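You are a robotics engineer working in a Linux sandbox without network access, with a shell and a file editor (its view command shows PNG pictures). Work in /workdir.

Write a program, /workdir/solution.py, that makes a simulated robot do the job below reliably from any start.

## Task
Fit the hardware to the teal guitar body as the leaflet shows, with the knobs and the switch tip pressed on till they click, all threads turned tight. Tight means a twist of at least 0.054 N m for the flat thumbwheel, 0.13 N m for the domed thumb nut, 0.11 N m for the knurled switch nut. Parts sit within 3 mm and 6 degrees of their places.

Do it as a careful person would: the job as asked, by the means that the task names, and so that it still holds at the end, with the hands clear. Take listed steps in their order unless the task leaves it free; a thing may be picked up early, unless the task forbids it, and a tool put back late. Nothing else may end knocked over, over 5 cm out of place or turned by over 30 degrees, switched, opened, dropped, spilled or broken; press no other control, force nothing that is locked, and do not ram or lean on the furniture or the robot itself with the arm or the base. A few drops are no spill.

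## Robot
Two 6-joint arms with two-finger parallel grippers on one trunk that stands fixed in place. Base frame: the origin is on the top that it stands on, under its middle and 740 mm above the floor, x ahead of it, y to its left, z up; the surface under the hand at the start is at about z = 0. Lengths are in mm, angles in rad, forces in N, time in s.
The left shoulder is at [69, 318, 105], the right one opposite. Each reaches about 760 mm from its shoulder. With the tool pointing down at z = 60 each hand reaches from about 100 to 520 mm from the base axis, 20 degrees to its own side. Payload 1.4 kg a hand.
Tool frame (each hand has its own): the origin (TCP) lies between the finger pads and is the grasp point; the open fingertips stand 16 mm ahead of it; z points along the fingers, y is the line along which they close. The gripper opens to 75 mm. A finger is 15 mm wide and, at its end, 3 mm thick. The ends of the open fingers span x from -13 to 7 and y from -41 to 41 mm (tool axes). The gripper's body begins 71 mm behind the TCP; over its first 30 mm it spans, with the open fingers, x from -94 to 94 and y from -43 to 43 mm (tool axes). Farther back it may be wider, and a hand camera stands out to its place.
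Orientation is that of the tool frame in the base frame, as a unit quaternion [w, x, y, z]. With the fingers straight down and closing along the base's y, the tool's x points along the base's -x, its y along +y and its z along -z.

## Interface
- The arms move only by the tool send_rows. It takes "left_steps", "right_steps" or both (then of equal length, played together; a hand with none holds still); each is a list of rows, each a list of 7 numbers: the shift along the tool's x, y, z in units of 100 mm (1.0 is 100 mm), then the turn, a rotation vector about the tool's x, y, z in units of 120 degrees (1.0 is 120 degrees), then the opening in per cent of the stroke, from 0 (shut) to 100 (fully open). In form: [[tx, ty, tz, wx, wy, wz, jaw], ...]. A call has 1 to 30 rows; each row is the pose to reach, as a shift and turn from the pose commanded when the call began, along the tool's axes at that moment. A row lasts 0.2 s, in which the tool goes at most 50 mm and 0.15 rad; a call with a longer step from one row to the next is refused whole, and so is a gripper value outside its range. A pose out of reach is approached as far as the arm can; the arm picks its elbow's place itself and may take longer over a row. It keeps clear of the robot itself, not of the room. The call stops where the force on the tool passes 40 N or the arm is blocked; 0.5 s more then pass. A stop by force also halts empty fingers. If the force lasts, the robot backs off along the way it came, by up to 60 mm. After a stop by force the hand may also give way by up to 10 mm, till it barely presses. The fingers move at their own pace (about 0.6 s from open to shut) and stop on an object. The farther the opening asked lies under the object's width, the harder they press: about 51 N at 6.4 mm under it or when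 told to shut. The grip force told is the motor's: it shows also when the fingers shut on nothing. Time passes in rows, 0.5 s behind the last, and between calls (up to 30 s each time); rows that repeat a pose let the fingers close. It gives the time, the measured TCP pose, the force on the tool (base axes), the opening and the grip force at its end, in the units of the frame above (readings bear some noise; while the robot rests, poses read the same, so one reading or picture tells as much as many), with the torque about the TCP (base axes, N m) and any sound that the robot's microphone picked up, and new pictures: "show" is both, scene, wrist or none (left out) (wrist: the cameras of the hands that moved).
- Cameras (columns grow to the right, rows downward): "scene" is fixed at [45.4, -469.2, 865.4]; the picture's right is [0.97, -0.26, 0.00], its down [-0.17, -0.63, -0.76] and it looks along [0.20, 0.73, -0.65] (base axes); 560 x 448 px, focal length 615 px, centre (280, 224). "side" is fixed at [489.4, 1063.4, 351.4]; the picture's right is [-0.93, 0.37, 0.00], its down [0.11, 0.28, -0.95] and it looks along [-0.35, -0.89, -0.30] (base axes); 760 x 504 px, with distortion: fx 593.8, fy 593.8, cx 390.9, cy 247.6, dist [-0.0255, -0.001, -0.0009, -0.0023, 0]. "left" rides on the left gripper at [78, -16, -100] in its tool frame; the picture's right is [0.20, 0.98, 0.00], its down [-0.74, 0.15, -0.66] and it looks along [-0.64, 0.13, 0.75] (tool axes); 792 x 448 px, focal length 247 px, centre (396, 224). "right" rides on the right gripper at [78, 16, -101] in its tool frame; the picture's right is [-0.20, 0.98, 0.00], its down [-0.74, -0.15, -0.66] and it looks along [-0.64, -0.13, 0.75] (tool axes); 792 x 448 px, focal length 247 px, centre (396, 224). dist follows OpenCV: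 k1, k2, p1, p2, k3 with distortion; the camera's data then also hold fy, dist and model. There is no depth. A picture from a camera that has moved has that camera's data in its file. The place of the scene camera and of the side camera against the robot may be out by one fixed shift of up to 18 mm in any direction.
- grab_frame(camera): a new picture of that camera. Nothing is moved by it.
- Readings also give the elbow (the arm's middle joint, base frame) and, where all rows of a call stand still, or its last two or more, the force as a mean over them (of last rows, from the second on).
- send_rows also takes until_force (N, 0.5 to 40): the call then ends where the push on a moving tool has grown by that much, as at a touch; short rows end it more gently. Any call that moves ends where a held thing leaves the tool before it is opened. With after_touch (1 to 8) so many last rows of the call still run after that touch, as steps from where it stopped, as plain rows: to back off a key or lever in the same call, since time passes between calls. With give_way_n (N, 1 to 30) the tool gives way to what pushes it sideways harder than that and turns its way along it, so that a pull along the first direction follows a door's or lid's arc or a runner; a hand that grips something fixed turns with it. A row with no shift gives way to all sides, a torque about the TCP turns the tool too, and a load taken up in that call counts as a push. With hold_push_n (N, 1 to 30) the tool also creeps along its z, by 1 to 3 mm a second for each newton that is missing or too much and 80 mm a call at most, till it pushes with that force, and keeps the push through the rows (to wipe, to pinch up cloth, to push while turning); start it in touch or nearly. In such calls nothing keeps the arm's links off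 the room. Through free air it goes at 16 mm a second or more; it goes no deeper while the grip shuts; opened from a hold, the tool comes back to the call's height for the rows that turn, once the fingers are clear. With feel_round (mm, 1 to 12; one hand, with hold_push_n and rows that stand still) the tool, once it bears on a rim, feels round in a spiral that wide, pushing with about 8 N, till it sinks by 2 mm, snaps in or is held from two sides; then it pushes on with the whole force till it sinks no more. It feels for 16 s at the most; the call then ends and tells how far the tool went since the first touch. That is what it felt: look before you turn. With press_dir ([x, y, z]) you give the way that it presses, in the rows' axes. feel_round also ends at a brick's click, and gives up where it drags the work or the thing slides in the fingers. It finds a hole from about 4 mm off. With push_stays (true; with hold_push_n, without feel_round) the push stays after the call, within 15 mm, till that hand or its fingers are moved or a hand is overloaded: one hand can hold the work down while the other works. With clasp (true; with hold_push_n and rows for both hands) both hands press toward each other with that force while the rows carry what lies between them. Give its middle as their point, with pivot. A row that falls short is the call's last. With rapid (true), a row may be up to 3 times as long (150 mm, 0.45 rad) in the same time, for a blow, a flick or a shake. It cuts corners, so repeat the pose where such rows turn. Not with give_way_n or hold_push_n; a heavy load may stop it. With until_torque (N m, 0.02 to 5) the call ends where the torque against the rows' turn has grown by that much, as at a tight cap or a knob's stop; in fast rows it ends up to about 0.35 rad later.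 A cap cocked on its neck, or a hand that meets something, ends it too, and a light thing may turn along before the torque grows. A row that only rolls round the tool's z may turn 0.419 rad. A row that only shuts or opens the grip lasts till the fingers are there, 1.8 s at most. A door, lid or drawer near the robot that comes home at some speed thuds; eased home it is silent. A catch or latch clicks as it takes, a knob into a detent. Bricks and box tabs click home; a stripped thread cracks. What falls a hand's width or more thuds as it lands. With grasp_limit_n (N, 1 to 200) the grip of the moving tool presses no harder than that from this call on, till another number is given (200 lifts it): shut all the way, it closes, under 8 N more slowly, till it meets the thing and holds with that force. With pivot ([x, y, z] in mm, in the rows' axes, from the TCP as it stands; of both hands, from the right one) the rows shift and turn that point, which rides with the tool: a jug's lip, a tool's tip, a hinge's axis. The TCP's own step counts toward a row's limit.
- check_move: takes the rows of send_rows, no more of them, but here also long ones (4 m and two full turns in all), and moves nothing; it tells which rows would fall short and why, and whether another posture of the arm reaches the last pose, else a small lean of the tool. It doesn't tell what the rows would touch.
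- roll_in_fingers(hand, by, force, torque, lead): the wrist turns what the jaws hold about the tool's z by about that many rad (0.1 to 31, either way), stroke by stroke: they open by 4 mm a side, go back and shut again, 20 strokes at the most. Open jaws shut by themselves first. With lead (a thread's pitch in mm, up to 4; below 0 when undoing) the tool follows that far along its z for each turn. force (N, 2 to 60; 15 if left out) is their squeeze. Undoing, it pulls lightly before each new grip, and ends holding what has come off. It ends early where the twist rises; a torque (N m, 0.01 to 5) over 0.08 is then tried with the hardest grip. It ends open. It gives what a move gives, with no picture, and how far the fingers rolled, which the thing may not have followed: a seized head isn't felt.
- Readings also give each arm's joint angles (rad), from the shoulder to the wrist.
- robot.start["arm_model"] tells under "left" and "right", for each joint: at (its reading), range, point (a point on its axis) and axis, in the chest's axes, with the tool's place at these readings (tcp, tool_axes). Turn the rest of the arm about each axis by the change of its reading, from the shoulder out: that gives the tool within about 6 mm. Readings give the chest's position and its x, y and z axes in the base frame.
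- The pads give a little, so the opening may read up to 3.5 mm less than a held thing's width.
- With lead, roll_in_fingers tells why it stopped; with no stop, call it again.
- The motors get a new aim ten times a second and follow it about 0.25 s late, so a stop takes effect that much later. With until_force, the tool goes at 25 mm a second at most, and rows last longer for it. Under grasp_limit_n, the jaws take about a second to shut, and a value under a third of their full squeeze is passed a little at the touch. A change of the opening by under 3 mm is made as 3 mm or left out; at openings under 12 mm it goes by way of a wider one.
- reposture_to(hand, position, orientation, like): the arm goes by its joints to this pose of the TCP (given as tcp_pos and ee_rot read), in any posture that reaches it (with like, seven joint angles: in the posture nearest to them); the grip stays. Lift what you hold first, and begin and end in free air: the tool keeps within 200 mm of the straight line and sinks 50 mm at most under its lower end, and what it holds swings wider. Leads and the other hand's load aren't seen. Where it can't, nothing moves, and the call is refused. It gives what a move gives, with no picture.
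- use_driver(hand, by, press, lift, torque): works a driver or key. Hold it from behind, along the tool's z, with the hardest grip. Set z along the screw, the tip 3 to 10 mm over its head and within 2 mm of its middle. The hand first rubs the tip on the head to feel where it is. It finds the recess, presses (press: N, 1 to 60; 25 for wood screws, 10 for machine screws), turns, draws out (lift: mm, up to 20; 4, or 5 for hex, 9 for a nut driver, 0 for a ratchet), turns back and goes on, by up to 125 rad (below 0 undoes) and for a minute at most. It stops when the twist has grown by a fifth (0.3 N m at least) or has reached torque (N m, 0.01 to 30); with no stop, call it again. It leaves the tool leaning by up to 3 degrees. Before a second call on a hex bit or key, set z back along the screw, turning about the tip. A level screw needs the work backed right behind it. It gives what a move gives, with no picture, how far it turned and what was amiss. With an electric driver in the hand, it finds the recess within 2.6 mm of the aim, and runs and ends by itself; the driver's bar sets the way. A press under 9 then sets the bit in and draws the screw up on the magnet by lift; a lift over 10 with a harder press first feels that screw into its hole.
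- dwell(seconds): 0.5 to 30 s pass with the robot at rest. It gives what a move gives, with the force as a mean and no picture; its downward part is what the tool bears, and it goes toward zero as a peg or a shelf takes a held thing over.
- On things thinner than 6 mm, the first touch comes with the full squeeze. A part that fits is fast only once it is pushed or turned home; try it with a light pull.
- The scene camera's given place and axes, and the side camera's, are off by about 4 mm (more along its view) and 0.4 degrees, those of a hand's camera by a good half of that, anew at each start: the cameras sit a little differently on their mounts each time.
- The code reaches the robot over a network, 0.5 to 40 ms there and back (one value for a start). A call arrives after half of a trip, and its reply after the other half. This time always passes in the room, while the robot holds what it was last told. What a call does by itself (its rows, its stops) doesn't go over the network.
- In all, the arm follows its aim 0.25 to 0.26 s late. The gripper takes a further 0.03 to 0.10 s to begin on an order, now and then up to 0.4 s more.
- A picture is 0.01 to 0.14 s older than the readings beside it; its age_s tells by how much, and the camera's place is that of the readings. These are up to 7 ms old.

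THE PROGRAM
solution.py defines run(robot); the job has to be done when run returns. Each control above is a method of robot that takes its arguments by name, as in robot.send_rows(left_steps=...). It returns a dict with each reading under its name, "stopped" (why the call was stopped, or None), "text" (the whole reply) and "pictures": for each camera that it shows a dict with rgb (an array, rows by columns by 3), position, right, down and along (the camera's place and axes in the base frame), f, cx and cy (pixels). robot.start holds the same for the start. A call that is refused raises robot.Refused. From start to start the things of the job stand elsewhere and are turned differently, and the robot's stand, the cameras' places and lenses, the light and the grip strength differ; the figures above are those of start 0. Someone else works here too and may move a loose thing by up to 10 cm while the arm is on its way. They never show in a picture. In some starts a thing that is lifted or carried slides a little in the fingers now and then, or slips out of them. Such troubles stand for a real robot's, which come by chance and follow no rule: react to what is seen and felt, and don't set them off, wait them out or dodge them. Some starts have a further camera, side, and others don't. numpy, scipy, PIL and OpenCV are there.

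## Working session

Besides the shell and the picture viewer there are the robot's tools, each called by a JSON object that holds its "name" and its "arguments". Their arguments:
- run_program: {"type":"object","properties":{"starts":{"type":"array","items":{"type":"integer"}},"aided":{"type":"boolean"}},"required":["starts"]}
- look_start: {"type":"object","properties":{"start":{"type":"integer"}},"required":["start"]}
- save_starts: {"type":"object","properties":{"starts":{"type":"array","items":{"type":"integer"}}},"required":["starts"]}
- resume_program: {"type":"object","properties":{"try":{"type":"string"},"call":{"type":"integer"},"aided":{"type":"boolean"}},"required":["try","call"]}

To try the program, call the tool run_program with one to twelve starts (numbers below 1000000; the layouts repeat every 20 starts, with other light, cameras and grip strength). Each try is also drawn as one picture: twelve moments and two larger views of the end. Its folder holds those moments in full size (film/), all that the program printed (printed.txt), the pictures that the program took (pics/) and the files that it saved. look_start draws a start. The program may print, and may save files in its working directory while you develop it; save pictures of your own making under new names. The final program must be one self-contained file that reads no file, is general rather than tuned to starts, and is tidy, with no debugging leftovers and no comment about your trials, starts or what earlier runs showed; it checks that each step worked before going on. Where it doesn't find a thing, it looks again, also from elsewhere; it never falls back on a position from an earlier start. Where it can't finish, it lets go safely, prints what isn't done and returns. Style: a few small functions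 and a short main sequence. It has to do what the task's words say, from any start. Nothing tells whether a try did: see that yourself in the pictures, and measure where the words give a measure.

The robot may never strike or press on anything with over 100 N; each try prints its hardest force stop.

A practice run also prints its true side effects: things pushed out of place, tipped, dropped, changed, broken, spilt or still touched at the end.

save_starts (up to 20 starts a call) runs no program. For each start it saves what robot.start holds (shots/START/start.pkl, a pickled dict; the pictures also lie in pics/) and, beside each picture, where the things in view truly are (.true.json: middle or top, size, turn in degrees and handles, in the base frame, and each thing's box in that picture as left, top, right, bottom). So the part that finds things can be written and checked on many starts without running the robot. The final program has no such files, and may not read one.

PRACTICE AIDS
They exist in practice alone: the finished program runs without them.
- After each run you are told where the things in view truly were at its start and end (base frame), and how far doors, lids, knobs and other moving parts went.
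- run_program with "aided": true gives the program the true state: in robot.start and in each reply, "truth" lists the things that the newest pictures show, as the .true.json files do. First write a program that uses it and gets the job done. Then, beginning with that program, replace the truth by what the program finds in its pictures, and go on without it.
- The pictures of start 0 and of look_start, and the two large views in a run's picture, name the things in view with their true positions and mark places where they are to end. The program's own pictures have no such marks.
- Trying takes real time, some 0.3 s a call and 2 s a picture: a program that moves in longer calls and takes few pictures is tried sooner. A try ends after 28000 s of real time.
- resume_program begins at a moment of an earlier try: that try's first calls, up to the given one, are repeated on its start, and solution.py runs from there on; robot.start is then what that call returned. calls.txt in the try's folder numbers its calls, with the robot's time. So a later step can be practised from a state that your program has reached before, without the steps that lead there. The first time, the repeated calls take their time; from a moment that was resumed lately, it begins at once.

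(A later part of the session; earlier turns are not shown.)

```bash
cd /workdir; cat src/20_shapes.py; cat src/80_fit.py
```

```text
# ------------------------------------------------------------------ shapes
# A shape is a list of convex point sets: solids, and flat marks such as holes.
# A part stands on its origin, with its long side along x.

def disc(radius, z, x=0.0, y=0.0):
    angle = rad(np.arange(0, 360, 12))
    return np.c_[x + radius * np.cos(angle), y + radius * np.sin(angle), np.full(30, z)]


def plate(length, width, z, corner=0.0, x=0.0, y=0.0):
    angle = rad(np.arange(7.5, 360, 15))
    rim = np.c_[np.cos(angle), np.sin(angle)]
    rim = np.sign(rim) * [length / 2 - corner, width / 2 - corner] + corner * rim / rim.max()
    return np.c_[rim + [x, y], np.full(24, z)]


def lathe(profile, x=0.0, y=0.0):
    return np.vstack([disc(radius, z, x, y) for radius, z in profile])


def bar(length, width, foot, top, corner=0.0, bevel=0.0, x=0.0, y=0.0):
    return np.vstack([plate(length - 2 * cut, width - 2 * cut, z, max(corner - cut, 0), x, y)
                      for cut, z in ((0, foot), (0, top - bevel), (bevel, top))])


def peg(radius, foot, top, x, y):
    return lathe([(radius, foot), (radius, top - 1), (radius - 0.8, top)], x, y)


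# A hand's frame lies between the fingertips, with z up the fingers and x away from the camera.
TCP = shift(z=15) @ turn(180, (0, 1, 0))
FINGER_CUTS = [(-6.1, 5.6, -0.1, 3.1, 1.0), (-5.9, 24.7, 0.4, 5.8, 22.9), (-6.2, 76.7, 4.3, 28.8, 79.0)]
GRIPPER = [(x, y, z) for x, z in ((-94, 86), (0, 86), (38, 86), (76, 86), (94, 86), (0, 125), (44, 125), (44, 170))
           for y in span(45, 15)]


def fingers(gap):
    """The lower and upper halves of both fingers."""
    cuts = [np.array([[front, gap / 2 + inner, z], [front, gap / 2 + outer, z], [back, gap / 2 + inner, z]])
            for front, back, inner, outer, z in FINGER_CUTS]
    return [np.vstack(cuts[k:k + 2]) * [1, side, 1] for side in (1, -1) for k in (0, 1)]


def hand_points(gap):
    """Points along the edges of the fingers, and of the gripper's body behind them."""
    corners = np.reshape([(x, side * (gap / 2 + y), z) for side in (1, -1) for front, back, inner, outer, z in FINGER_CUTS
                          for x, y in ((front, inner), (front, outer), (back, inner))], (2, 3, 3, 3))
    edges = [corners[:, k] + share * (corners[:, k + 1] - corners[:, k]) for k in (0, 1) for share in np.arange(8) / 8]
    return np.vstack([np.reshape(edges, (-1, 3)), GRIPPER])


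# The body's origin is on its top, in the middle of the cavity next to the bridge.
# Its edge is rounded off beyond the outline of the flat top.
BODY_HEIGHT, BODY_ROUNDING = 44.0, 5.0
BODY_OUTLINE = np.float32([
    (-80.2, 153.1), (-104.7, 140.2), (-122.5, 123.8), (-134.9, 104.3), (-141.8, 82.3), (-143, 59.6), (-138.5, 36.4),
    (-128.9, 11.4), (-98.7, -46.1), (-95.2, -56.5), (-93, -68.3), (-93.6, -81.4), (-98.2, -96.6), (-112, -129.9),
    (-116.1, -149.2), (-115.6, -165.1), (-111.4, -181.2), (-104.6, -193.7), (-95.2, -202.1), (-88.1, -203.8),
    (-79.3, -201.1), (-72, -193.7), (-65.9, -182.4), (-55.4, -156), (-49.7, -148.9), (-45.1, -146.6),
    (-37.5, -148.9), (-24.6, -160), (-13.7, -163.3), (-1.9, -163.4), (27.8, -159.9), (44.8, -161.2), (49.2, -162.4),
    (56.3, -174.2), (61.2, -187.7), (70.6, -227.5), (75.7, -239), (86.3, -248.2), (93.1, -250.3), (100.7, -248.7),
    (104.6, -245.4), (112.8, -234.5), (119.2, -214.9), (121.9, -190.8), (120.3, -167.5), (114.8, -144.4),
    (99.6, -104), (95.2, -86.4), (95, -71.2), (97.9, -56.8), (104.1, -40.6), (128.7, 7.4), (137.4, 29.7),
    (142.8, 51.2), (144.5, 71.9), (143, 91.4), (138.6, 105.5), (132.8, 111.9), (126.7, 113.2), (101.8, 107),
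    (90.1, 105.7), (76.6, 108.3), (63.3, 116), (52.1, 125.5), (32.9, 143.8), (22.4, 152), (11.9, 157.7),
    (-0.5, 161.6), (-24.5, 163.7), (-52.3, 160.9)])
LEAFLET_FOOT = shift(168, 335, -BODY_HEIGHT)
BRIDGE_CAVITY, NECK_CAVITY, JACK_CAVITY, SWITCH = (0, 0), (0, -76), (-78, -32), (72, -90)
POSTS, STUDS = [(-37, 46), (37, 46)], [(-41, 88), (41, 88)]
NECK_POTS, TAIL_POTS = [(-110, 26), (-80, 58)], [(-116, 84), (-82, 122)]
POTS = NECK_POTS + TAIL_POTS
CAVITIES = [plate(71.4, 39.4, 0, 0, *BRIDGE_CAVITY), plate(71.4, 39.4, 0, 0, *NECK_CAVITY),
            plate(19.4, 41.4, 0, 0, *JACK_CAVITY), plate(44, 45.2, 0, 0, 0, -135.7)]
PEGS = ([peg(1.9, 1.9, 22.7, *at) for at in POSTS] + [lathe([(5.1, 0), (5.1, 1.9)], *at) for at in POSTS]
        + [peg(2.9, 2, 11.8, *at) for at in POTS] + [lathe([(4.7, 0), (4.7, 2)], *at) for at in POTS]
        + [peg(2.8, 0, 21.6, *at) for at in STUDS] + [peg(5.7, 0, 11, *SWITCH), peg(1.8, 11, 26.4, *SWITCH)])


# Least and most brightness, warmth and greenness of a finish, against the bench round it.
GOLD, CHROME = ((-9, -9, 0.07), (9, 9, 9)), ((-1, -9, -9), (9, -0.02, 0.04))
BLACK, CREAM = ((-9, -9, -9), (-0.2, 0.12, 0.05)), ((0.15, -9, -9), (9, 0.07, 0.09))
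ORANGE, MIXED = ((-0.5, 0.3, -9), (9, 9, 9)), ((-9, -9, -9), (9, 9, 9))


@dataclass(eq=False)
class Kind:
    """A kind of part."""
    name: str
    size: tuple     # length, width and height
    finish: tuple
    solids: list    # the outlines that a camera can rely on
    marks: list     # holes and other flat outlines on them
    face: list      # its level outlines as seen from above, all at about one height
    grip: float = 0             # the height at which the fingertips hold it
    tipped: float = 0           # how far it has fallen over
    topple: tuple = (70,)       # tilts that topple it if it is small, the surest first
    least_score: float = 0.5    # for being known again after a fall

    shape = property(lambda self: self.solids + self.marks)
    round = property(lambda self: self.size[0] == self.size[1])
    small = property(lambda self: self.size[0] < 40)

    def footprint(self, margin=0.0, z=0.0):
        length, width = np.add(self.size[:2], 2 * margin)
        return plate(length, width, z, width / 2 if self.round else max(margin, 0) + 2)

    def volume(self):
        return np.vstack([self.footprint(), self.footprint(0, self.size[2])])

    def on_edge(self):
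        """Poses on an edge from which it topples toward standing: over an end if it is small, else over a side."""
        on_side = turn(min(bearing(self.size[:0:-1]) + 14, 66), (1, 0, 0))
        poses = [turn(degrees, (0, 1, 0)) for degrees in self.topple] if self.small else [on_side]
        return [shift(z=-apply(pose, self.volume())[:, 2].min()) @ pose for pose in poses]


def poles(z):
    return [disc(2.6, z, x, y) for x in range(-25, 26, 10) for y in (-9, 9)]


def holes(radius, z, apart):
    return [disc(radius, z, x) for x in (-apart / 2, apart / 2)]


def knob(name, finish):
    return Kind(name, (23.6, 23.6, 16), finish, [lathe([(11.8, 0), (11.8, 13), (11.4, 15)])], [disc(7.1, 16)],
                [disc(11.6, 15), disc(7.1, 15)])


BOBBINS = [bar(68, 18.6, 2.5, 25.3, 8.7, 0.5, 0, y) for y in (-9.2, 9.2)]
JACK = Kind('jack plate', (55, 28, 18), CHROME, [bar(55, 27.5, 12, 14.5, 12.3, 0.6), plate(54, 26.5, 14.5, 11.8)],
            [disc(3, 18)], [plate(55, 27.3, 14.3, 12.3), disc(3, 14.3)], grip=10)
GOLD_PICKUP = Kind('gold pickup', (70, 38, 26), GOLD, [bar(70, 37.8, 0, 25, 2.6, 1.5)], poles(25.3),
                   [plate(69, 37, 25, 2), *poles(25)], grip=14)
BLACK_PICKUP = Kind('black pickup', (70, 38, 26), BLACK, [bar(69.6, 37.6, 0, 2.5, 1.5), *BOBBINS], poles(25.7),
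                    [plate(68, 37, 25.4, 8.7), *poles(25.4)], grip=14)
WASHER = Kind('washer', (34, 34, 4), CREAM, [lathe([(17.1, 0), (17.1, 4)])], [disc(6.2, 4)], [disc(17, 4), disc(6.2, 4)])
WHEEL = Kind('thumbwheel', (21, 21, 6), GOLD, [lathe([(10.6, 0), (10.6, 5.2), (10, 5.8)])],
             [disc(2.2, 5.8), disc(10.3, 5.7)], [disc(10.5, 5.6), disc(2.1, 5.6)])
RING = Kind('ring', (90, 48, 8), CREAM, [bar(90, 47.8, 0, 7.6, 1.3)], [plate(71.5, 39.3, 7.6)],
            [plate(90, 48, 7.6, 1.3), plate(71.5, 39.3, 7.6)])
NUT = Kind('switch nut', (19.5, 19.5, 6), BLACK, [lathe([(9.7, 0), (9.7, 5.8)])], [], [disc(9.7, 3), disc(5.6, 3)])
TAILPIECE = Kind('tailpiece', (102, 18, 14), CHROME, [bar(102, 18, 11.5, 14, 7, 2.4)], holes(3.3, 14, 82),
                 [plate(101, 17, 13.5, 7), *holes(3.3, 13.5, 82)])
BRIDGE = Kind('bridge', (90, 14, 13), GOLD, [bar(90, 13.8, 0, 10, 6, 1)], holes(2.3, 10, 74),
              [plate(90, 14, 10, 6), *holes(2.3, 10, 74)])
TIP = Kind('switch tip', (10.4, 10.4, 16), CREAM, [lathe([(5.2, 0), (5.2, 13.2), (3.5, 16)])], [], [disc(5.2, 13)])
DOME = Kind('domed nut', (18, 18, 13), CHROME,
            [lathe([(9, 0), (9, 9.3)]), lathe([(9, 9.3), (8, 10.6), (5.5, 12), (0.5, 13)])], [], [disc(9, 9.5)],
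            least_score=0.67)
ORANGE_KNOB, BLACK_KNOB = knob('orange knob', ORANGE), knob('black knob', BLACK)


def fallen(kind, degrees, solids=None, marks=(), **changes):
    """The kind of thing that a part is when it has fallen over."""
    solids, rest = solids or kind.solids, turn(-degrees, (0, 1, 0) if kind.small else (1, 0, 0))
    corners = apply(rest, np.vstack(solids))
    length, width, height = size = tuple(np.ceil(np.ptp(corners, axis=0) - 0.1))
    rest = shift(*-corners.min(0) - [length / 2, width / 2, 0]) @ rest
    solids, marks = ([apply(rest, points) for points in shape] for shape in (solids, marks))
    widest = height / 2 if kind.small and degrees < 180 else height
    face = [plate(length, width, widest, width / 2 if length == width else 2), *marks]
    grip = 0 if kind.small else height / 2 - 1
    return replace(kind, size=size, solids=solids, marks=marks, face=face, grip=grip, tipped=degrees, **changes)


FALLEN = [fallen(JACK, 67, [*JACK.solids, bar(40.7, 18.7, 0, 12, 1)], finish=MIXED),
          fallen(GOLD_PICKUP, 90), fallen(GOLD_PICKUP, 180),
          fallen(BLACK_PICKUP, 90, finish=MIXED), fallen(BLACK_PICKUP, 180, finish=GOLD),
          fallen(TAILPIECE, 90, [bar(102, 18, 0, 14, 7, 2.4)]), fallen(BRIDGE, 90, [*BRIDGE.solids, bar(62, 7, 10, 13)]),
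          *[fallen(kind, 90) for kind in (WHEEL, TIP, ORANGE_KNOB, BLACK_KNOB)],
          fallen(TIP, 180, marks=[disc(2, 0)]), fallen(DOME, 90, finish=MIXED, least_score=0.42),
          fallen(DOME, 180, [lathe([(9, 0), (9, 1)]), disc(0.1, 13)], [disc(2.9, 0)], finish=MIXED, topple=(77, 74, 70)),
          *[fallen(kind, 180, marks=[disc(3.1, 0)]) for kind in (ORANGE_KNOB, BLACK_KNOB)]]


@dataclass(eq=False)
class Step:
    """A part and its place on the body."""
    kind: Kind
    at: tuple
    entry: float        # the height of its foot where it meets its peg or rim
    seat: float         # and where it is home
    yaw: float = 0
    torque: float = 0   # N m that make its thread tight
    clicks: bool = False

    starts_on_top = property(lambda self: self.kind in (NUT, DOME))

    def pose(self, height):
        return shift(*self.at, height) @ turn(self.yaw)


LEAFLET = [Step(JACK, JACK_CAVITY, 0, -12.3, yaw=90), Step(GOLD_PICKUP, BRIDGE_CAVITY, 0, -12.5),
           Step(BLACK_PICKUP, NECK_CAVITY, 0, -12.5),
           Step(WASHER, SWITCH, 11, 0), *[Step(WHEEL, at, 22.7, 1.9, torque=0.054) for at in POSTS],
           *[Step(RING, at, 10, 0) for at in (BRIDGE_CAVITY, NECK_CAVITY)],
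           Step(NUT, SWITCH, 11, 4, torque=0.11), Step(TAILPIECE, (0, 88), 21.6, 0), Step(BRIDGE, (0, 46), 22.7, 7.7),
           Step(TIP, SWITCH, 26.4, 15, clicks=True), *[Step(DOME, at, 21.6, 14, torque=0.13) for at in STUDS],
           *[Step(ORANGE_KNOB, at, 11.8, 1, clicks=True) for at in NECK_POTS],
           *[Step(BLACK_KNOB, at, 11.8, 1, clicks=True) for at in TAIL_POTS]]
# Nothing but their weight holds these parts, so later steps may have knocked them off.
CHECKED_AGAIN = [step for step in LEAFLET if step.kind in (JACK, GOLD_PICKUP, BLACK_PICKUP, RING, BRIDGE)]
KINDS = list({step.kind: None for step in LEAFLET})


def rests_of(kind):
    """A kind of part, upright and in the other ways in which it can lie."""
    return [other for other in KINDS + FALLEN if other.name == kind.name]


# ------------------------------------------------------------------ fitting parts to the body

FIRST_TURN = 120
SCREW_LEAN = 12.0     # brings the wrist over the fingertips, so that the arm stays still while the hand turns
SCREW_REACH = 445.0   # further out, the hand wanders as it turns


def see_body(bench, arm, covered=()):
    """Bring the body's pose up to date by a look at its features, of which parts may cover some."""
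    view = arm.look()
    hidden = view.hidden.copy()
    if arm.load:
        view.hide([arm.load.kind.volume()], inv(arm.mount) @ arm.load.pose)
    screens = [apply(part.pose, part.kind.volume()) for part in [*bench.fitted.values(), *covered]]
    guess = inv(view.camera) @ shift(*bench.body[:2, 3], BODY_HEIGHT) @ turn(bearing(bench.body[:3, 0]))
    fit = view.fit(CAVITIES + PEGS, guess, spread(3, 3, 1.5, 0.5, 1), (8, 6, 4, 3, 2, 2), screens, True)
    log('    body', show(view.camera @ fit.pose), 'edges %d sup %.2f' % (fit.edges, fit.support))
    if fit.support < 0.5:
        fit = max(fit, fit_body(view, spot_body(view), screens), key=lambda fit: fit.support)
        log('    BODY', show(view.camera @ fit.pose), 'edges %d sup %.2f' % (fit.edges, fit.support))
    if fit.support < 0.4 or fit.edges < 25:
        raise Trouble('the body is not seen clearly')
    bench.body, view.hidden = view.camera @ fit.pose, hidden
    return view


def placing(bench, arm, step, held):
    """How easily an arm puts a part in its place, and the turn of the part about the vertical that suits it best."""
    yaws = np.arange(0, 360, 12 if step.kind.round else 180)
    ease = np.full(len(yaws), -1.0)
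    for k, yaw in enumerate(yaws):
        hand = bench.body @ step.pose(step.entry + 5) @ turn(yaw) @ inv(held)
        out = hand[:2, 3] - arm.foot
        joints = arm.joints_for(hand) if hand[:2, 0] @ out > -0.5 * norm(out) and norm(out) < 560 else None
        if joints is not None:
            ease[k] = min((joints - arm.limits[:, 0]).min(), (arm.limits[:, 1] - joints).min())
    if step.starts_on_top:
        ease = np.min([np.roll(ease, k) for k in range(FIRST_TURN // 12 + 1)], axis=0)
    return ease.max(), yaws[ease.argmax()]


def choose_arm(bench, step):
    """The arm for a step, and how far its hand has to be tipped back to reach."""
    place = apply(bench.body, [*step.at, 0])[:2]
    arms = sorted(bench.arms, key=lambda arm: max(norm(place - arm.foot), SCREW_REACH) if step.torque else 0)
    for lean, arm in itertools.product((0, SCREW_LEAN, 20), arms):
        if placing(bench, arm, step, inv(shift(z=step.kind.grip) @ leant(lean)))[0] > 0.06:
            return arm, lean
    raise Trouble(f'the place of the {step.kind.name} is out of reach')


def load_on_body(bench, arm, step):
    """Where the held part is, from its place on the body's top."""
    return (inv(bench.body @ step.pose(0)) @ arm.hand @ arm.load.pose)[:3, 3]


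def catches(bench, arm, step):
    """Start a held nut on its thread, and try it with a light pull; a longer one if it has hardly gone in."""
    axis = shift(*(arm.hand @ arm.load.pose)[:3, 3])
    poses = [axis @ turn(-angle) @ inv(axis) @ arm.hand for angle in range(8, FIRST_TURN + 1, 8)]
    arm.move(*poses, **arm.bearing_down(3))
    see_body(bench, arm)
    before = load_on_body(bench, arm, step)
    arm.move(shift(z=14 if before[2] < step.entry - 0.6 else 23) @ arm.hand, step=3.6)
    see_body(bench, arm)
    log('    pull', before, load_on_body(bench, arm, step))
    return load_on_body(bench, arm, step)[2] - before[2] < 2.2


def goes_on(bench, arm, step):
    """Whether a part that has been set down on its place has found its peg or cavity."""
    depth = step.entry - load_on_body(bench, arm, step)[2]
    if step.starts_on_top:
        return depth > -1.3 and catches(bench, arm, step)
    if step.clicks or not 1 < depth < 3.5:
        return depth > 1
    arm.press(5, 4)
    return step.entry - load_on_body(bench, arm, step)[2] > 3.5


def likeliest_offset(misses, play):
    """Where a part with some play most likely goes on, from where it is seen to belong, after some misses."""
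    grid = np.array(list(itertools.product(span(4), repeat=2)))
    belief = (1 + norm(grid, axis=1) ** 2) ** -2
    for miss in misses:
        belief *= 1 - 0.9 * np.exp(-(norm(grid - miss, axis=1) / play) ** 4)
    return grid[(np.exp(-norm(grid[:, None] - grid, axis=2) ** 2 / 1.6) @ belief).argmax()]


def insert(bench, arm, step):
    """Carry the held part to its place, and try till it goes on there."""
    yaw = placing(bench, arm, step, arm.load.pose)[1]
    log('    ease', *placing(bench, arm, step, arm.load.pose))
    misses, play = [], 0.45 if step.kind is JACK else 1.1

    def aim():
        place = bench.body @ step.pose(step.entry + 3) @ shift(*likeliest_offset(misses, play))
        return place @ turn(yaw) @ inv(arm.load.pose)

    def sight():
        see_load(arm, see_body(bench, arm))

    arm.go_over(aim())
    arm.load.pose = see_load(arm, see_body(bench, arm), 1.5)
    while len(misses) < 12:
        arm.steer(aim, sight)
        Arm.clicked = False
        arm.press(4, 4)
        see_body(bench, arm)
        offset = load_on_body(bench, arm, step)[:2]
        log('    AT', likeliest_offset(misses, play), load_on_body(bench, arm, step))
        if goes_on(bench, arm, step):
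            return
        misses.append(offset)
    raise Trouble(f'the {step.kind.name} does not go on')


def lower(bench, arm, step):
    """Let a part down as far as the hand can go with it."""
    for _ in range(4):
        before = load_on_body(bench, arm, step)[2]
        if before < max(step.seat, -step.kind.grip) + 2 or arm.clicked:
            return
        arm.press(5, int(np.clip((before - step.seat) / 2, 3, 10)))
        log('    at', load_on_body(bench, arm, step))
        if before - load_on_body(bench, arm, step)[2] < 1:
            return


def click_on(arm, shoves):
    """Press ever harder, till there is a click."""
    for force in (9, 15, 22, 30, 30):
        if not arm.clicked:
            arm.press(force, 6)
            log('    at', arm.hand[2, 3], arm.force)
    with contextlib.suppress(Trouble):
        for _ in range(shoves):
            if not arm.clicked:
                arm.move(shift(z=-8) @ arm.hand, step=2)
    arm.press(2, 8)


def press_home(bench, arm, step):
    """Press on the top of a part that stands on its place, with the fingertips."""
    kind = step.kind
    arm.opening = {RING: 40, WASHER: 20}.get(kind, 0)
    under = shift(z=-kind.size[2])
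    yaw = placing(bench, arm, step, under @ leant(-SCREW_LEAN))[1]
    arm.go_over(bench.body @ step.pose(0) @ turn(yaw))
    see_body(bench, arm)
    hand = step.pose(step.entry + 3) @ turn(yaw) @ inv(under) @ leant(SCREW_LEAN)
    arm.steer(lambda: bench.body @ hand, lambda: see_body(bench, arm))
    arm.press(8, 9)
    if step.clicks:
        click_on(arm, shoves=3)
    let_go(arm, arm.opening)


def stroke_of(bench, arm, step):
    """The longest clockwise series of hand poses round a nut that an arm can go through."""
    centre = apply(bench.body, [*step.at, step.seat + 0.3 * step.kind.size[2] + 0.7])
    outward = bearing(centre[:2] - arm.foot)
    poses = [shift(*centre) @ turn(outward - roll) @ leant(SCREW_LEAN) for roll in span(112, 16)]
    runs = itertools.groupby(poses, key=lambda pose: arm.joints_for(pose, 0.025) is not None)
    stroke = max((list(run) for reachable, run in runs if reachable), key=len, default=[])
    if len(stroke) < 4:
        raise Trouble(f'the place of the {step.kind.name} is out of reach')
    return stroke


def screw(bench, arm, step):
    """Run a nut down its thread, stroke by stroke, till it is tight."""
    nut, turned, stops = Part(step.kind, step.pose(step.seat + 2)), 0, 0
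    arm.load = None
    while turned < 10 * 360:
        stroke = stroke_of(bench, arm, step)
        here = np.argmin([norm(untwist(inv(pose) @ arm.hand)[3:]) for pose in stroke])
        arm.set_fingers(step.kind.size[1] + 11)
        arm.move(*[shift(z=3) @ pose for pose in stroke[here:0:-1]], stroke[0], rapid=True)
        see_body(bench, arm, [nut])
        stroke = stroke_of(bench, arm, step)
        for _ in range(3):
            off = (inv(stroke[0]) @ arm.hand)[:3, 3]
            log('    off', off)
            if norm(off[:2]) > 10:
                raise Trouble(f'the fingers have strayed from the {step.kind.name}')
            if (abs(off) < [2.5, 3, 1.3]).all():
                break
            arm.move(stroke[0], step=1.5)
        arm.set_fingers(0)
        if abs(arm.gap + 1.5 - step.kind.size[1]) > 3.5:
            raise Trouble(f'the {step.kind.name} came off')
        before = arm.joints[5]
        arm.move(*stroke[1:], rapid=True, until_torque=1.6 * step.torque + 0.05)
        last = np.degrees(abs(arm.joints[5] - before))
        turned, stops = turned + last, stops + 1 if arm.reply['stopped'] else 0
        log('    turned', last, turned, arm.reply[arm.side + '_wrist_torque'], show(inv(bench.body @ step.pose(0)) @ arm.hand))
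        if stops > 1 and last < 30:
            return
    raise Trouble(f'the {step.kind.name} does not get tight')


def screw_again(bench, arm, step):
    """Come down round a nut that is on its thread, and screw it tight."""
    arm.opening = step.kind.size[1] + 11
    arm.go_over(stroke_of(bench, arm, step)[0])
    see_body(bench, arm)
    arm.steer(lambda: stroke_of(bench, arm, step)[0], lambda: see_body(bench, arm))
    screw(bench, arm, step)
    let_go(arm, step.kind.size[1] + 9)


def seen_height(bench, view, step):
    """How well a view shows a part on its place, and at what height."""
    kind, found = step.kind, []
    play = 0.3 if kind.round else 0.7
    for height in np.arange(step.seat, step.entry + 3, 2.5):
        shape = [np.maximum(solid, [-999, -999, -height]) for solid in kind.shape]
        guess = inv(view.camera) @ bench.body @ step.pose(height)
        pose = view.fit(shape, guess, spread(play, play, 1.5, 1, 0.01 if kind.round else 1), (3, 2, 2)).pose
        found.append((view.agreement(shape, pose).mean(), (inv(bench.body) @ view.camera @ pose)[2, 3]))
    log('    sits', np.array(found).T)
    return max(found)
```

```bash
cd /workdir; tail -40 runs/065_start499/log.txt | cut -c1-240; ls runs/065_start499/pics | sed -n 130,160p | tr '\n' ' '
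```

```text
  #325 t=397.5 rows l n=5  z=135.0 Fz=2.2 gap=75.0 
  [view 118]
  #327 t=399.5 rows l n=6  z=134.6 Fz=0.7 gap=75.0 
  [view 119]
  #329 t=401.0 rows l n=4  z=117.1 Fz=1.3 gap=75.0 
  [view 120]
  #331 t=402.9 rows l n=6  z=116.1 Fz=-2.0 gap=75.0 
  [view 121]
  #333 t=405.4 rows l n=9  z=135.5 Fz=2.0 gap=75.0 
  [view 122]
  #335 t=407.7 rows l n=8  z=117.4 Fz=0.6 gap=75.0 
  [view 123]
  #337 t=408.6 rows l n=1  z=127.2 Fz=-2.1 gap=75.0 
  #338 t=409.6 rows l n=2  z=135.7 Fz=-0.2 gap=75.0 
  [view 124]
  #340 t=411.3 rows l n=5  z=134.7 Fz=-2.0 gap=75.0 
  [view 125]
  #342 t=413.6 rows l n=8  z=133.7 Fz=0.3 gap=75.0 
  [view 126]
  #344 t=415.2 rows l n=5  z=119.1 Fz=1.2 gap=75.0 
  [view 127]
  #346 t=417.3 rows l n=7  z=132.3 Fz=0.1 gap=75.0 
  [view 128]
  #348 t=420.4 rows l n=12  z=132.3 Fz=0.4 gap=75.0 
  [view 129]
  #350 t=422.1 rows l n=5  z=133.4 Fz=-1.4 gap=75.0 
  [view 130]
  #352 t=423.6 rows l n=4  z=134.7 Fz=-1.7 gap=75.0 
  [view 131]
  #354 t=425.9 rows l n=8  z=133.0 Fz=-1.6 gap=75.0 
  [view 132]
  #356 t=427.5 rows l n=4  z=131.1 Fz=0.3 gap=75.0 
  [view 133]
  #358 t=428.6 rows l n=2  z=134.4 Fz=-3.2 gap=75.0 
  [view 134]
  #360 t=430.7 rows l n=7  z=136.1 Fz=1.1 gap=75.0 
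  [view 135]
  #362 t=432.9 rows l n=7  z=117.1 Fz=-0.3 gap=75.0 
  [view 136]
  #364 t=433.8 rows l n=1  z=126.1 Fz=-0.9 gap=75.0 
217_left.png 222_left.json 222_left.png 224_left.json 224_left.png 227_left.json 227_left.png 231_left.json 231_left.png 237_left.json 237_left.png 243_left.json 243_left.png 246_left.json 246_left.png 253_left.json 253_left.png 255_left.json 255_left.png 257_left.json 257_left.png 259_left.json 259_left.png 261_left.json 261_left.png 265_left.json 265_left.png 267_left.json 267_left.png 269_left.json 269_left.png 
```

View /workdir/runs/065_start499/v073.png

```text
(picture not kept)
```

```bash
cd /workdir; grep -n -B22 -A3 "dropped" runs/065_start499/log.txt | cut -c1-200; cat dev/dbg.py | head -150; cat dev/e_mech.py; ls dev | tr '\n' ' '
```

```text
234-  [view 52]
235-    part [ 188.04  424.83    2.23    0.      0.   -121.75] like 0.82
236-    landed True [-0.95  0.59]
237-  #151 t=211.2 rows l n=3  z=26.9 Fz=-0.9 gap=52.5 
238-  #152 t=212.1 rows l n=2  z=31.7 Fz=-1.2 gap=52.5 
239-  #153 t=213.5 rows l n=1  z=31.9 Fz=0.4 gap=37.5 
240-  #154 t=214.6 rows l n=3 {'hold_push_n': 3} z=31.7 Fz=3.8 gap=37.5 
241-  #155 t=216.3 rows l n=2  z=63.6 Fz=-1.1 gap=0.0 stopped in row 2 (left hand): the held thing left the tool
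242-TROUBLE the left hand stopped in row 2 (left hand): the held thing left the tool; the commanded pose is now the measured one
243-  #156 t=217.0 rows l n=1  z=63.6 Fz=0.6 gap=0.0 
244-  #157 t=218.0 rows l n=2  z=125.3 Fz=-2.8 gap=0.0 
245-  #158 t=219.1 rows l n=1  z=126.2 Fz=0.5 gap=75.0 
246-  #159 t=220.1 rows l n=2  z=125.2 Fz=1.1 gap=75.0 
247-  [view 53]
248-  #161 t=222.9 rows l n=11  z=122.7 Fz=-0.4 gap=75.0 
249-  [view 54]
250-  #163 t=225.8 rows l n=11  z=124.7 Fz=1.4 gap=75.0 
251-  [view 55]
252-  #165 t=228.6 rows l n=11  z=124.6 Fz=0.6 gap=75.0 
253-  [view 56]
254-  #167 t=231.5 rows l n=11  z=125.3 Fz=-1.8 gap=75.0 
255-  [view 57]
256:    dropped [(0, 188.0, 426.0, 3.0, 0.83), (0, 188.0, 426.0, 3.0, 0.82), (0, 189.0, 426.0, 2.0, 0.82), (0, 188.0, 427.0, 3.0, 0.82), (0, 182.0, 419.0, 3.0, 0.52)]
257-    arm left 0
258-  cpu 3.4
259-  #169 t=235.9 rows l n=1  z=125.0 Fz=-0.9 gap=51.9 
--
323-    landed True [-0.54  0.28]
324-  #212 t=277.2 rows l n=1  z=17.9 Fz=2.2 gap=30.3 
325-  #213 t=278.2 rows l n=2  z=44.7 Fz=-0.7 gap=30.3 
326-  [view 68]
327-    held [ 0.54  0.   -0.07] [-0.15  0.07 -0.06 -0.    0.21 -0.  ] like 0.87 sup 0.98
328-CHECKPOINT 214 3 washer held
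329-    ease 0.1704813624573236 216
330-  #215 t=279.8 rows l n=4  z=125.5 Fz=-2.0 gap=30.3 
331-  #216 t=283.0 rows l n=25  z=127.7 Fz=0.7 gap=0.0 heard: thud | stopped in row 11 (left hand): the held thing left the tool
332-TROUBLE the left hand stopped in row 11 (left hand): the held thing left the tool; the commanded pose is now the measured one
333-  #217 t=283.7 rows l n=1  z=127.6 Fz=0.4 gap=0.0 
334-  #218 t=285.0 rows l n=1  z=127.7 Fz=-0.4 gap=75.0 
335-  #219 t=287.0 rows l n=7  z=124.4 Fz=-2.3 gap=75.0 
336-  [view 69]
337-  #221 t=289.9 rows l n=11  z=121.4 Fz=1.9 gap=75.0 
338-  [view 70]
339-  #223 t=292.8 rows l n=11  z=126.0 Fz=0.9 gap=75.0 
340-  [view 71]
341-  #225 t=295.6 rows l n=11  z=122.2 Fz=-2.6 gap=75.0 
342-  [view 72]
343-  #227 t=298.5 rows l n=11  z=126.3 Fz=1.2 gap=75.0 
344-  [view 73]
345:    dropped []
346-    arm left 0
347-  #229 t=299.8 rows l n=1  z=126.3 Fz=0.1 gap=75.0 
348-  #230 t=302.8 rows l n=12  z=133.9 Fz=1.2 gap=75.0 
# ---- debug harness
import pickle, time, traceback, os, glob
np.set_printoptions(precision=2, suppress=True, linewidth=200)
_log = open('log.txt', 'w', buffering=1)
_n = [0]
def log(*a): print(*a, file=_log)
_view_init = View.__init__
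def _vi(self, picture, arm):
    _view_init(self, picture, arm); _n[0] += 1; self.n = _n[0]
    cv2.imwrite(f'v{self.n:03d}.png', picture['rgb'][:, :, ::-1], [cv2.IMWRITE_PNG_COMPRESSION, 1])
    pickle.dump(dict(side=arm.side, joints=arm.joints, gap=arm.gap, hand=arm.hand, mount=arm.mount.copy(), truth=_truth[0], call=_calls[0], load=arm.load and (arm.load.kind.name, arm.load.pose.copy()), opening=arm.opening), open(f'v{self.n:03d}.pkl', 'wb'))
    log(f'  [view {self.n}]')
View.__init__ = _vi
_calls = [0]; _truth = [None]; _cpu = [time.process_time()]
class Spy:
    def __init__(s, robot): s._r = robot; s.start = robot.start; s.Refused = robot.Refused
    def __getattr__(s, name):
        f = getattr(s._r, name)
        def call(**k):
            cpu = time.process_time() - _cpu[0]; r = f(**k); _calls[0] += 1; _cpu[0] = time.process_time(); _truth[0] = r.get('truth')
            if cpu > 0.7: log('  cpu %.1f' % cpu)
            if name not in ('grab_frame', 'check_move'):
                side = k.get('hand') or ('left' if 'left_steps' in k else 'right' if 'right_steps' in k else 'left')
                opts = {a: b for a, b in k.items() if not a.endswith('_steps') and a not in ('press_dir', 'hand')}
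                known = ('time_s', 'left_', 'right_', 'chest', 'left joints', 'right joints', 'truth')
                extra = ' | '.join(l for l in r['text'].split('\n') if l and not l.startswith(known) and not l.startswith('stops so far'))
                log(f"  #{_calls[0]} t={r['time_s']} {name.replace('send_rows', 'rows')} {side[0]} n={len(k.get(side + '_steps', []))} {opts or ''} z={r[side + '_tcp_pos'][2]} Fz={r[side + '_contact_force'][2]} gap={r[side + '_finger_gap']} {extra.replace('; the commanded pose is now the measured one', '')}")
            return r
        return call
def show(T): return untwist(T) * [1, 1, 1, 57.296, 57.296, 57.296]
def checkpoint(bench, step):
    P = lambda parts: [(p.kind.name, p.pose, p.score) for p in parts]
    arms = [{k: v for k, v in a.__dict__.items() if k not in ('robot', 'partner', 'reply')} | {'load': a.load and P([a.load])} for a in bench.arms]
    pickle.dump(dict(body=bench.body, leaflet=bench.leaflet, loose=P(bench.loose), fitted=P(bench.fitted.values()), ground=bench.ground, extra=(LEAFLET.index(step),), arms=arms), open(f'ck{_calls[0]:04d}.pkl', 'wb'))
    if step is LEAFLET[0] and not any(a.load for a in bench.arms):
        for p in bench.loose: log(p.kind.name, show(p.pose), p.score)
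    log('CHECKPOINT', _calls[0], LEAFLET.index(step), step.kind.name, 'held' if any(a.load for a in bench.arms) else '')
def restore(robot, name, call):
    d = glob.glob(f'/workdir/runs/{name}*')[0]; s = pickle.load(open(f'{d}/ck{call:04d}.pkl', 'rb')); KN = {k.name: k for k in KINDS}
    for f in ('start.pkl', 'cal.pkl'): open(f, 'wb').write(open(f'{d}/{f}', 'rb').read())
    P = lambda parts: [Part(KN[n], p, sc) for n, p, sc in parts]
    arms = []
    for state in s['arms']:
        a = Arm.__new__(Arm); a.__dict__.update(dict(table=0.0, load=None) | {k: v for k, v in state.items() if k not in ('berth', 'clicked')}); a.robot, a.reply = robot, robot.start; arms.append(a)
        a.load = a.load and P(a.load)[0]
    arms[0].partner, arms[1].partner = arms[::-1]; _calls[0] = call
    return Bench(arms, s['body'], s.get('leaflet', s['body'] @ shift(168, 335, -BODY_HEIGHT)), P(s['loose']), dict(zip(LEAFLET, P(s['fitted']))), s.get('ground', [p[1][:2, 3] for p in s['loose']])), s['extra'][0]
def calibrated(bench):
    robot = bench.arms[0].robot; log('body', show(bench.body))
    pickle.dump({k: v for k, v in robot.start.items() if k != 'pictures'} | {'pictures': {s: robot.start['pictures'][s] for s in ('left', 'right')}}, open('start.pkl', 'wb'))
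    pickle.dump((bench.body, [(a.errors, a.mount) for a in bench.arms], _n[0]), open('cal.pkl', 'wb'))
_run = run
def run(robot):
    try: _run(Spy(robot))
    except Exception: log(traceback.format_exc()); print('CRASH')
a.py base0.py body0.pkl body0.py build.py bundle.py cov6.py cov7.py cov8.py cover.pkl cover.py cover2.py cover3.py cover4.py cover5.py crops.py crops2.py dbg.py det1.pkl det1.py det2.pkl det2.py det3.py det4.py det5.pkl det5.py dims.py e_ag.py e_dome.py e_drop.py e_drop2.py e_feel.py e_grip.py e_mech.py e_near.py e_res.py e_ret.py e_right.py e_screw.py e_self.py e_servo.py e_setup.py e_strip.py e_survey.py e_topple.py ed.py ed50.py ed51.py ed52.py ed53.py ed60.py edg.py endchk.py eng.py evd.py evd2.py evlr.py evrest.py exp_fric.py feat.py final.py fing.pkl finger.py finger2.py fingermask.py fric.py geo.py held.py hv.py j1.py j2.py j3.py j4.py kcal.py kin.py lf.py lg.sh lnd.py lnd2.py lnd3.py lq.sh m1.py m2.py mask0.npy mast.py mont.py offs.py ov.py ov2.sh ovb.py pr.py reach.py rect.py refit.py refit2.py rep.py res.sh rim0.py rim1.py rim2.py rim3.py rim4.py s1.py sheet.py sm.sh sol.py steps.py sub.py sy.py sy2.py t1.py t10.py t2.py t3.py t4.py t5.py t6.py t6b.py t7.py t8.py t9.py tipped.py tipsheet.py tipsheet2.py tipv.py tp.py tp2.py tr.py vw.py 
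```

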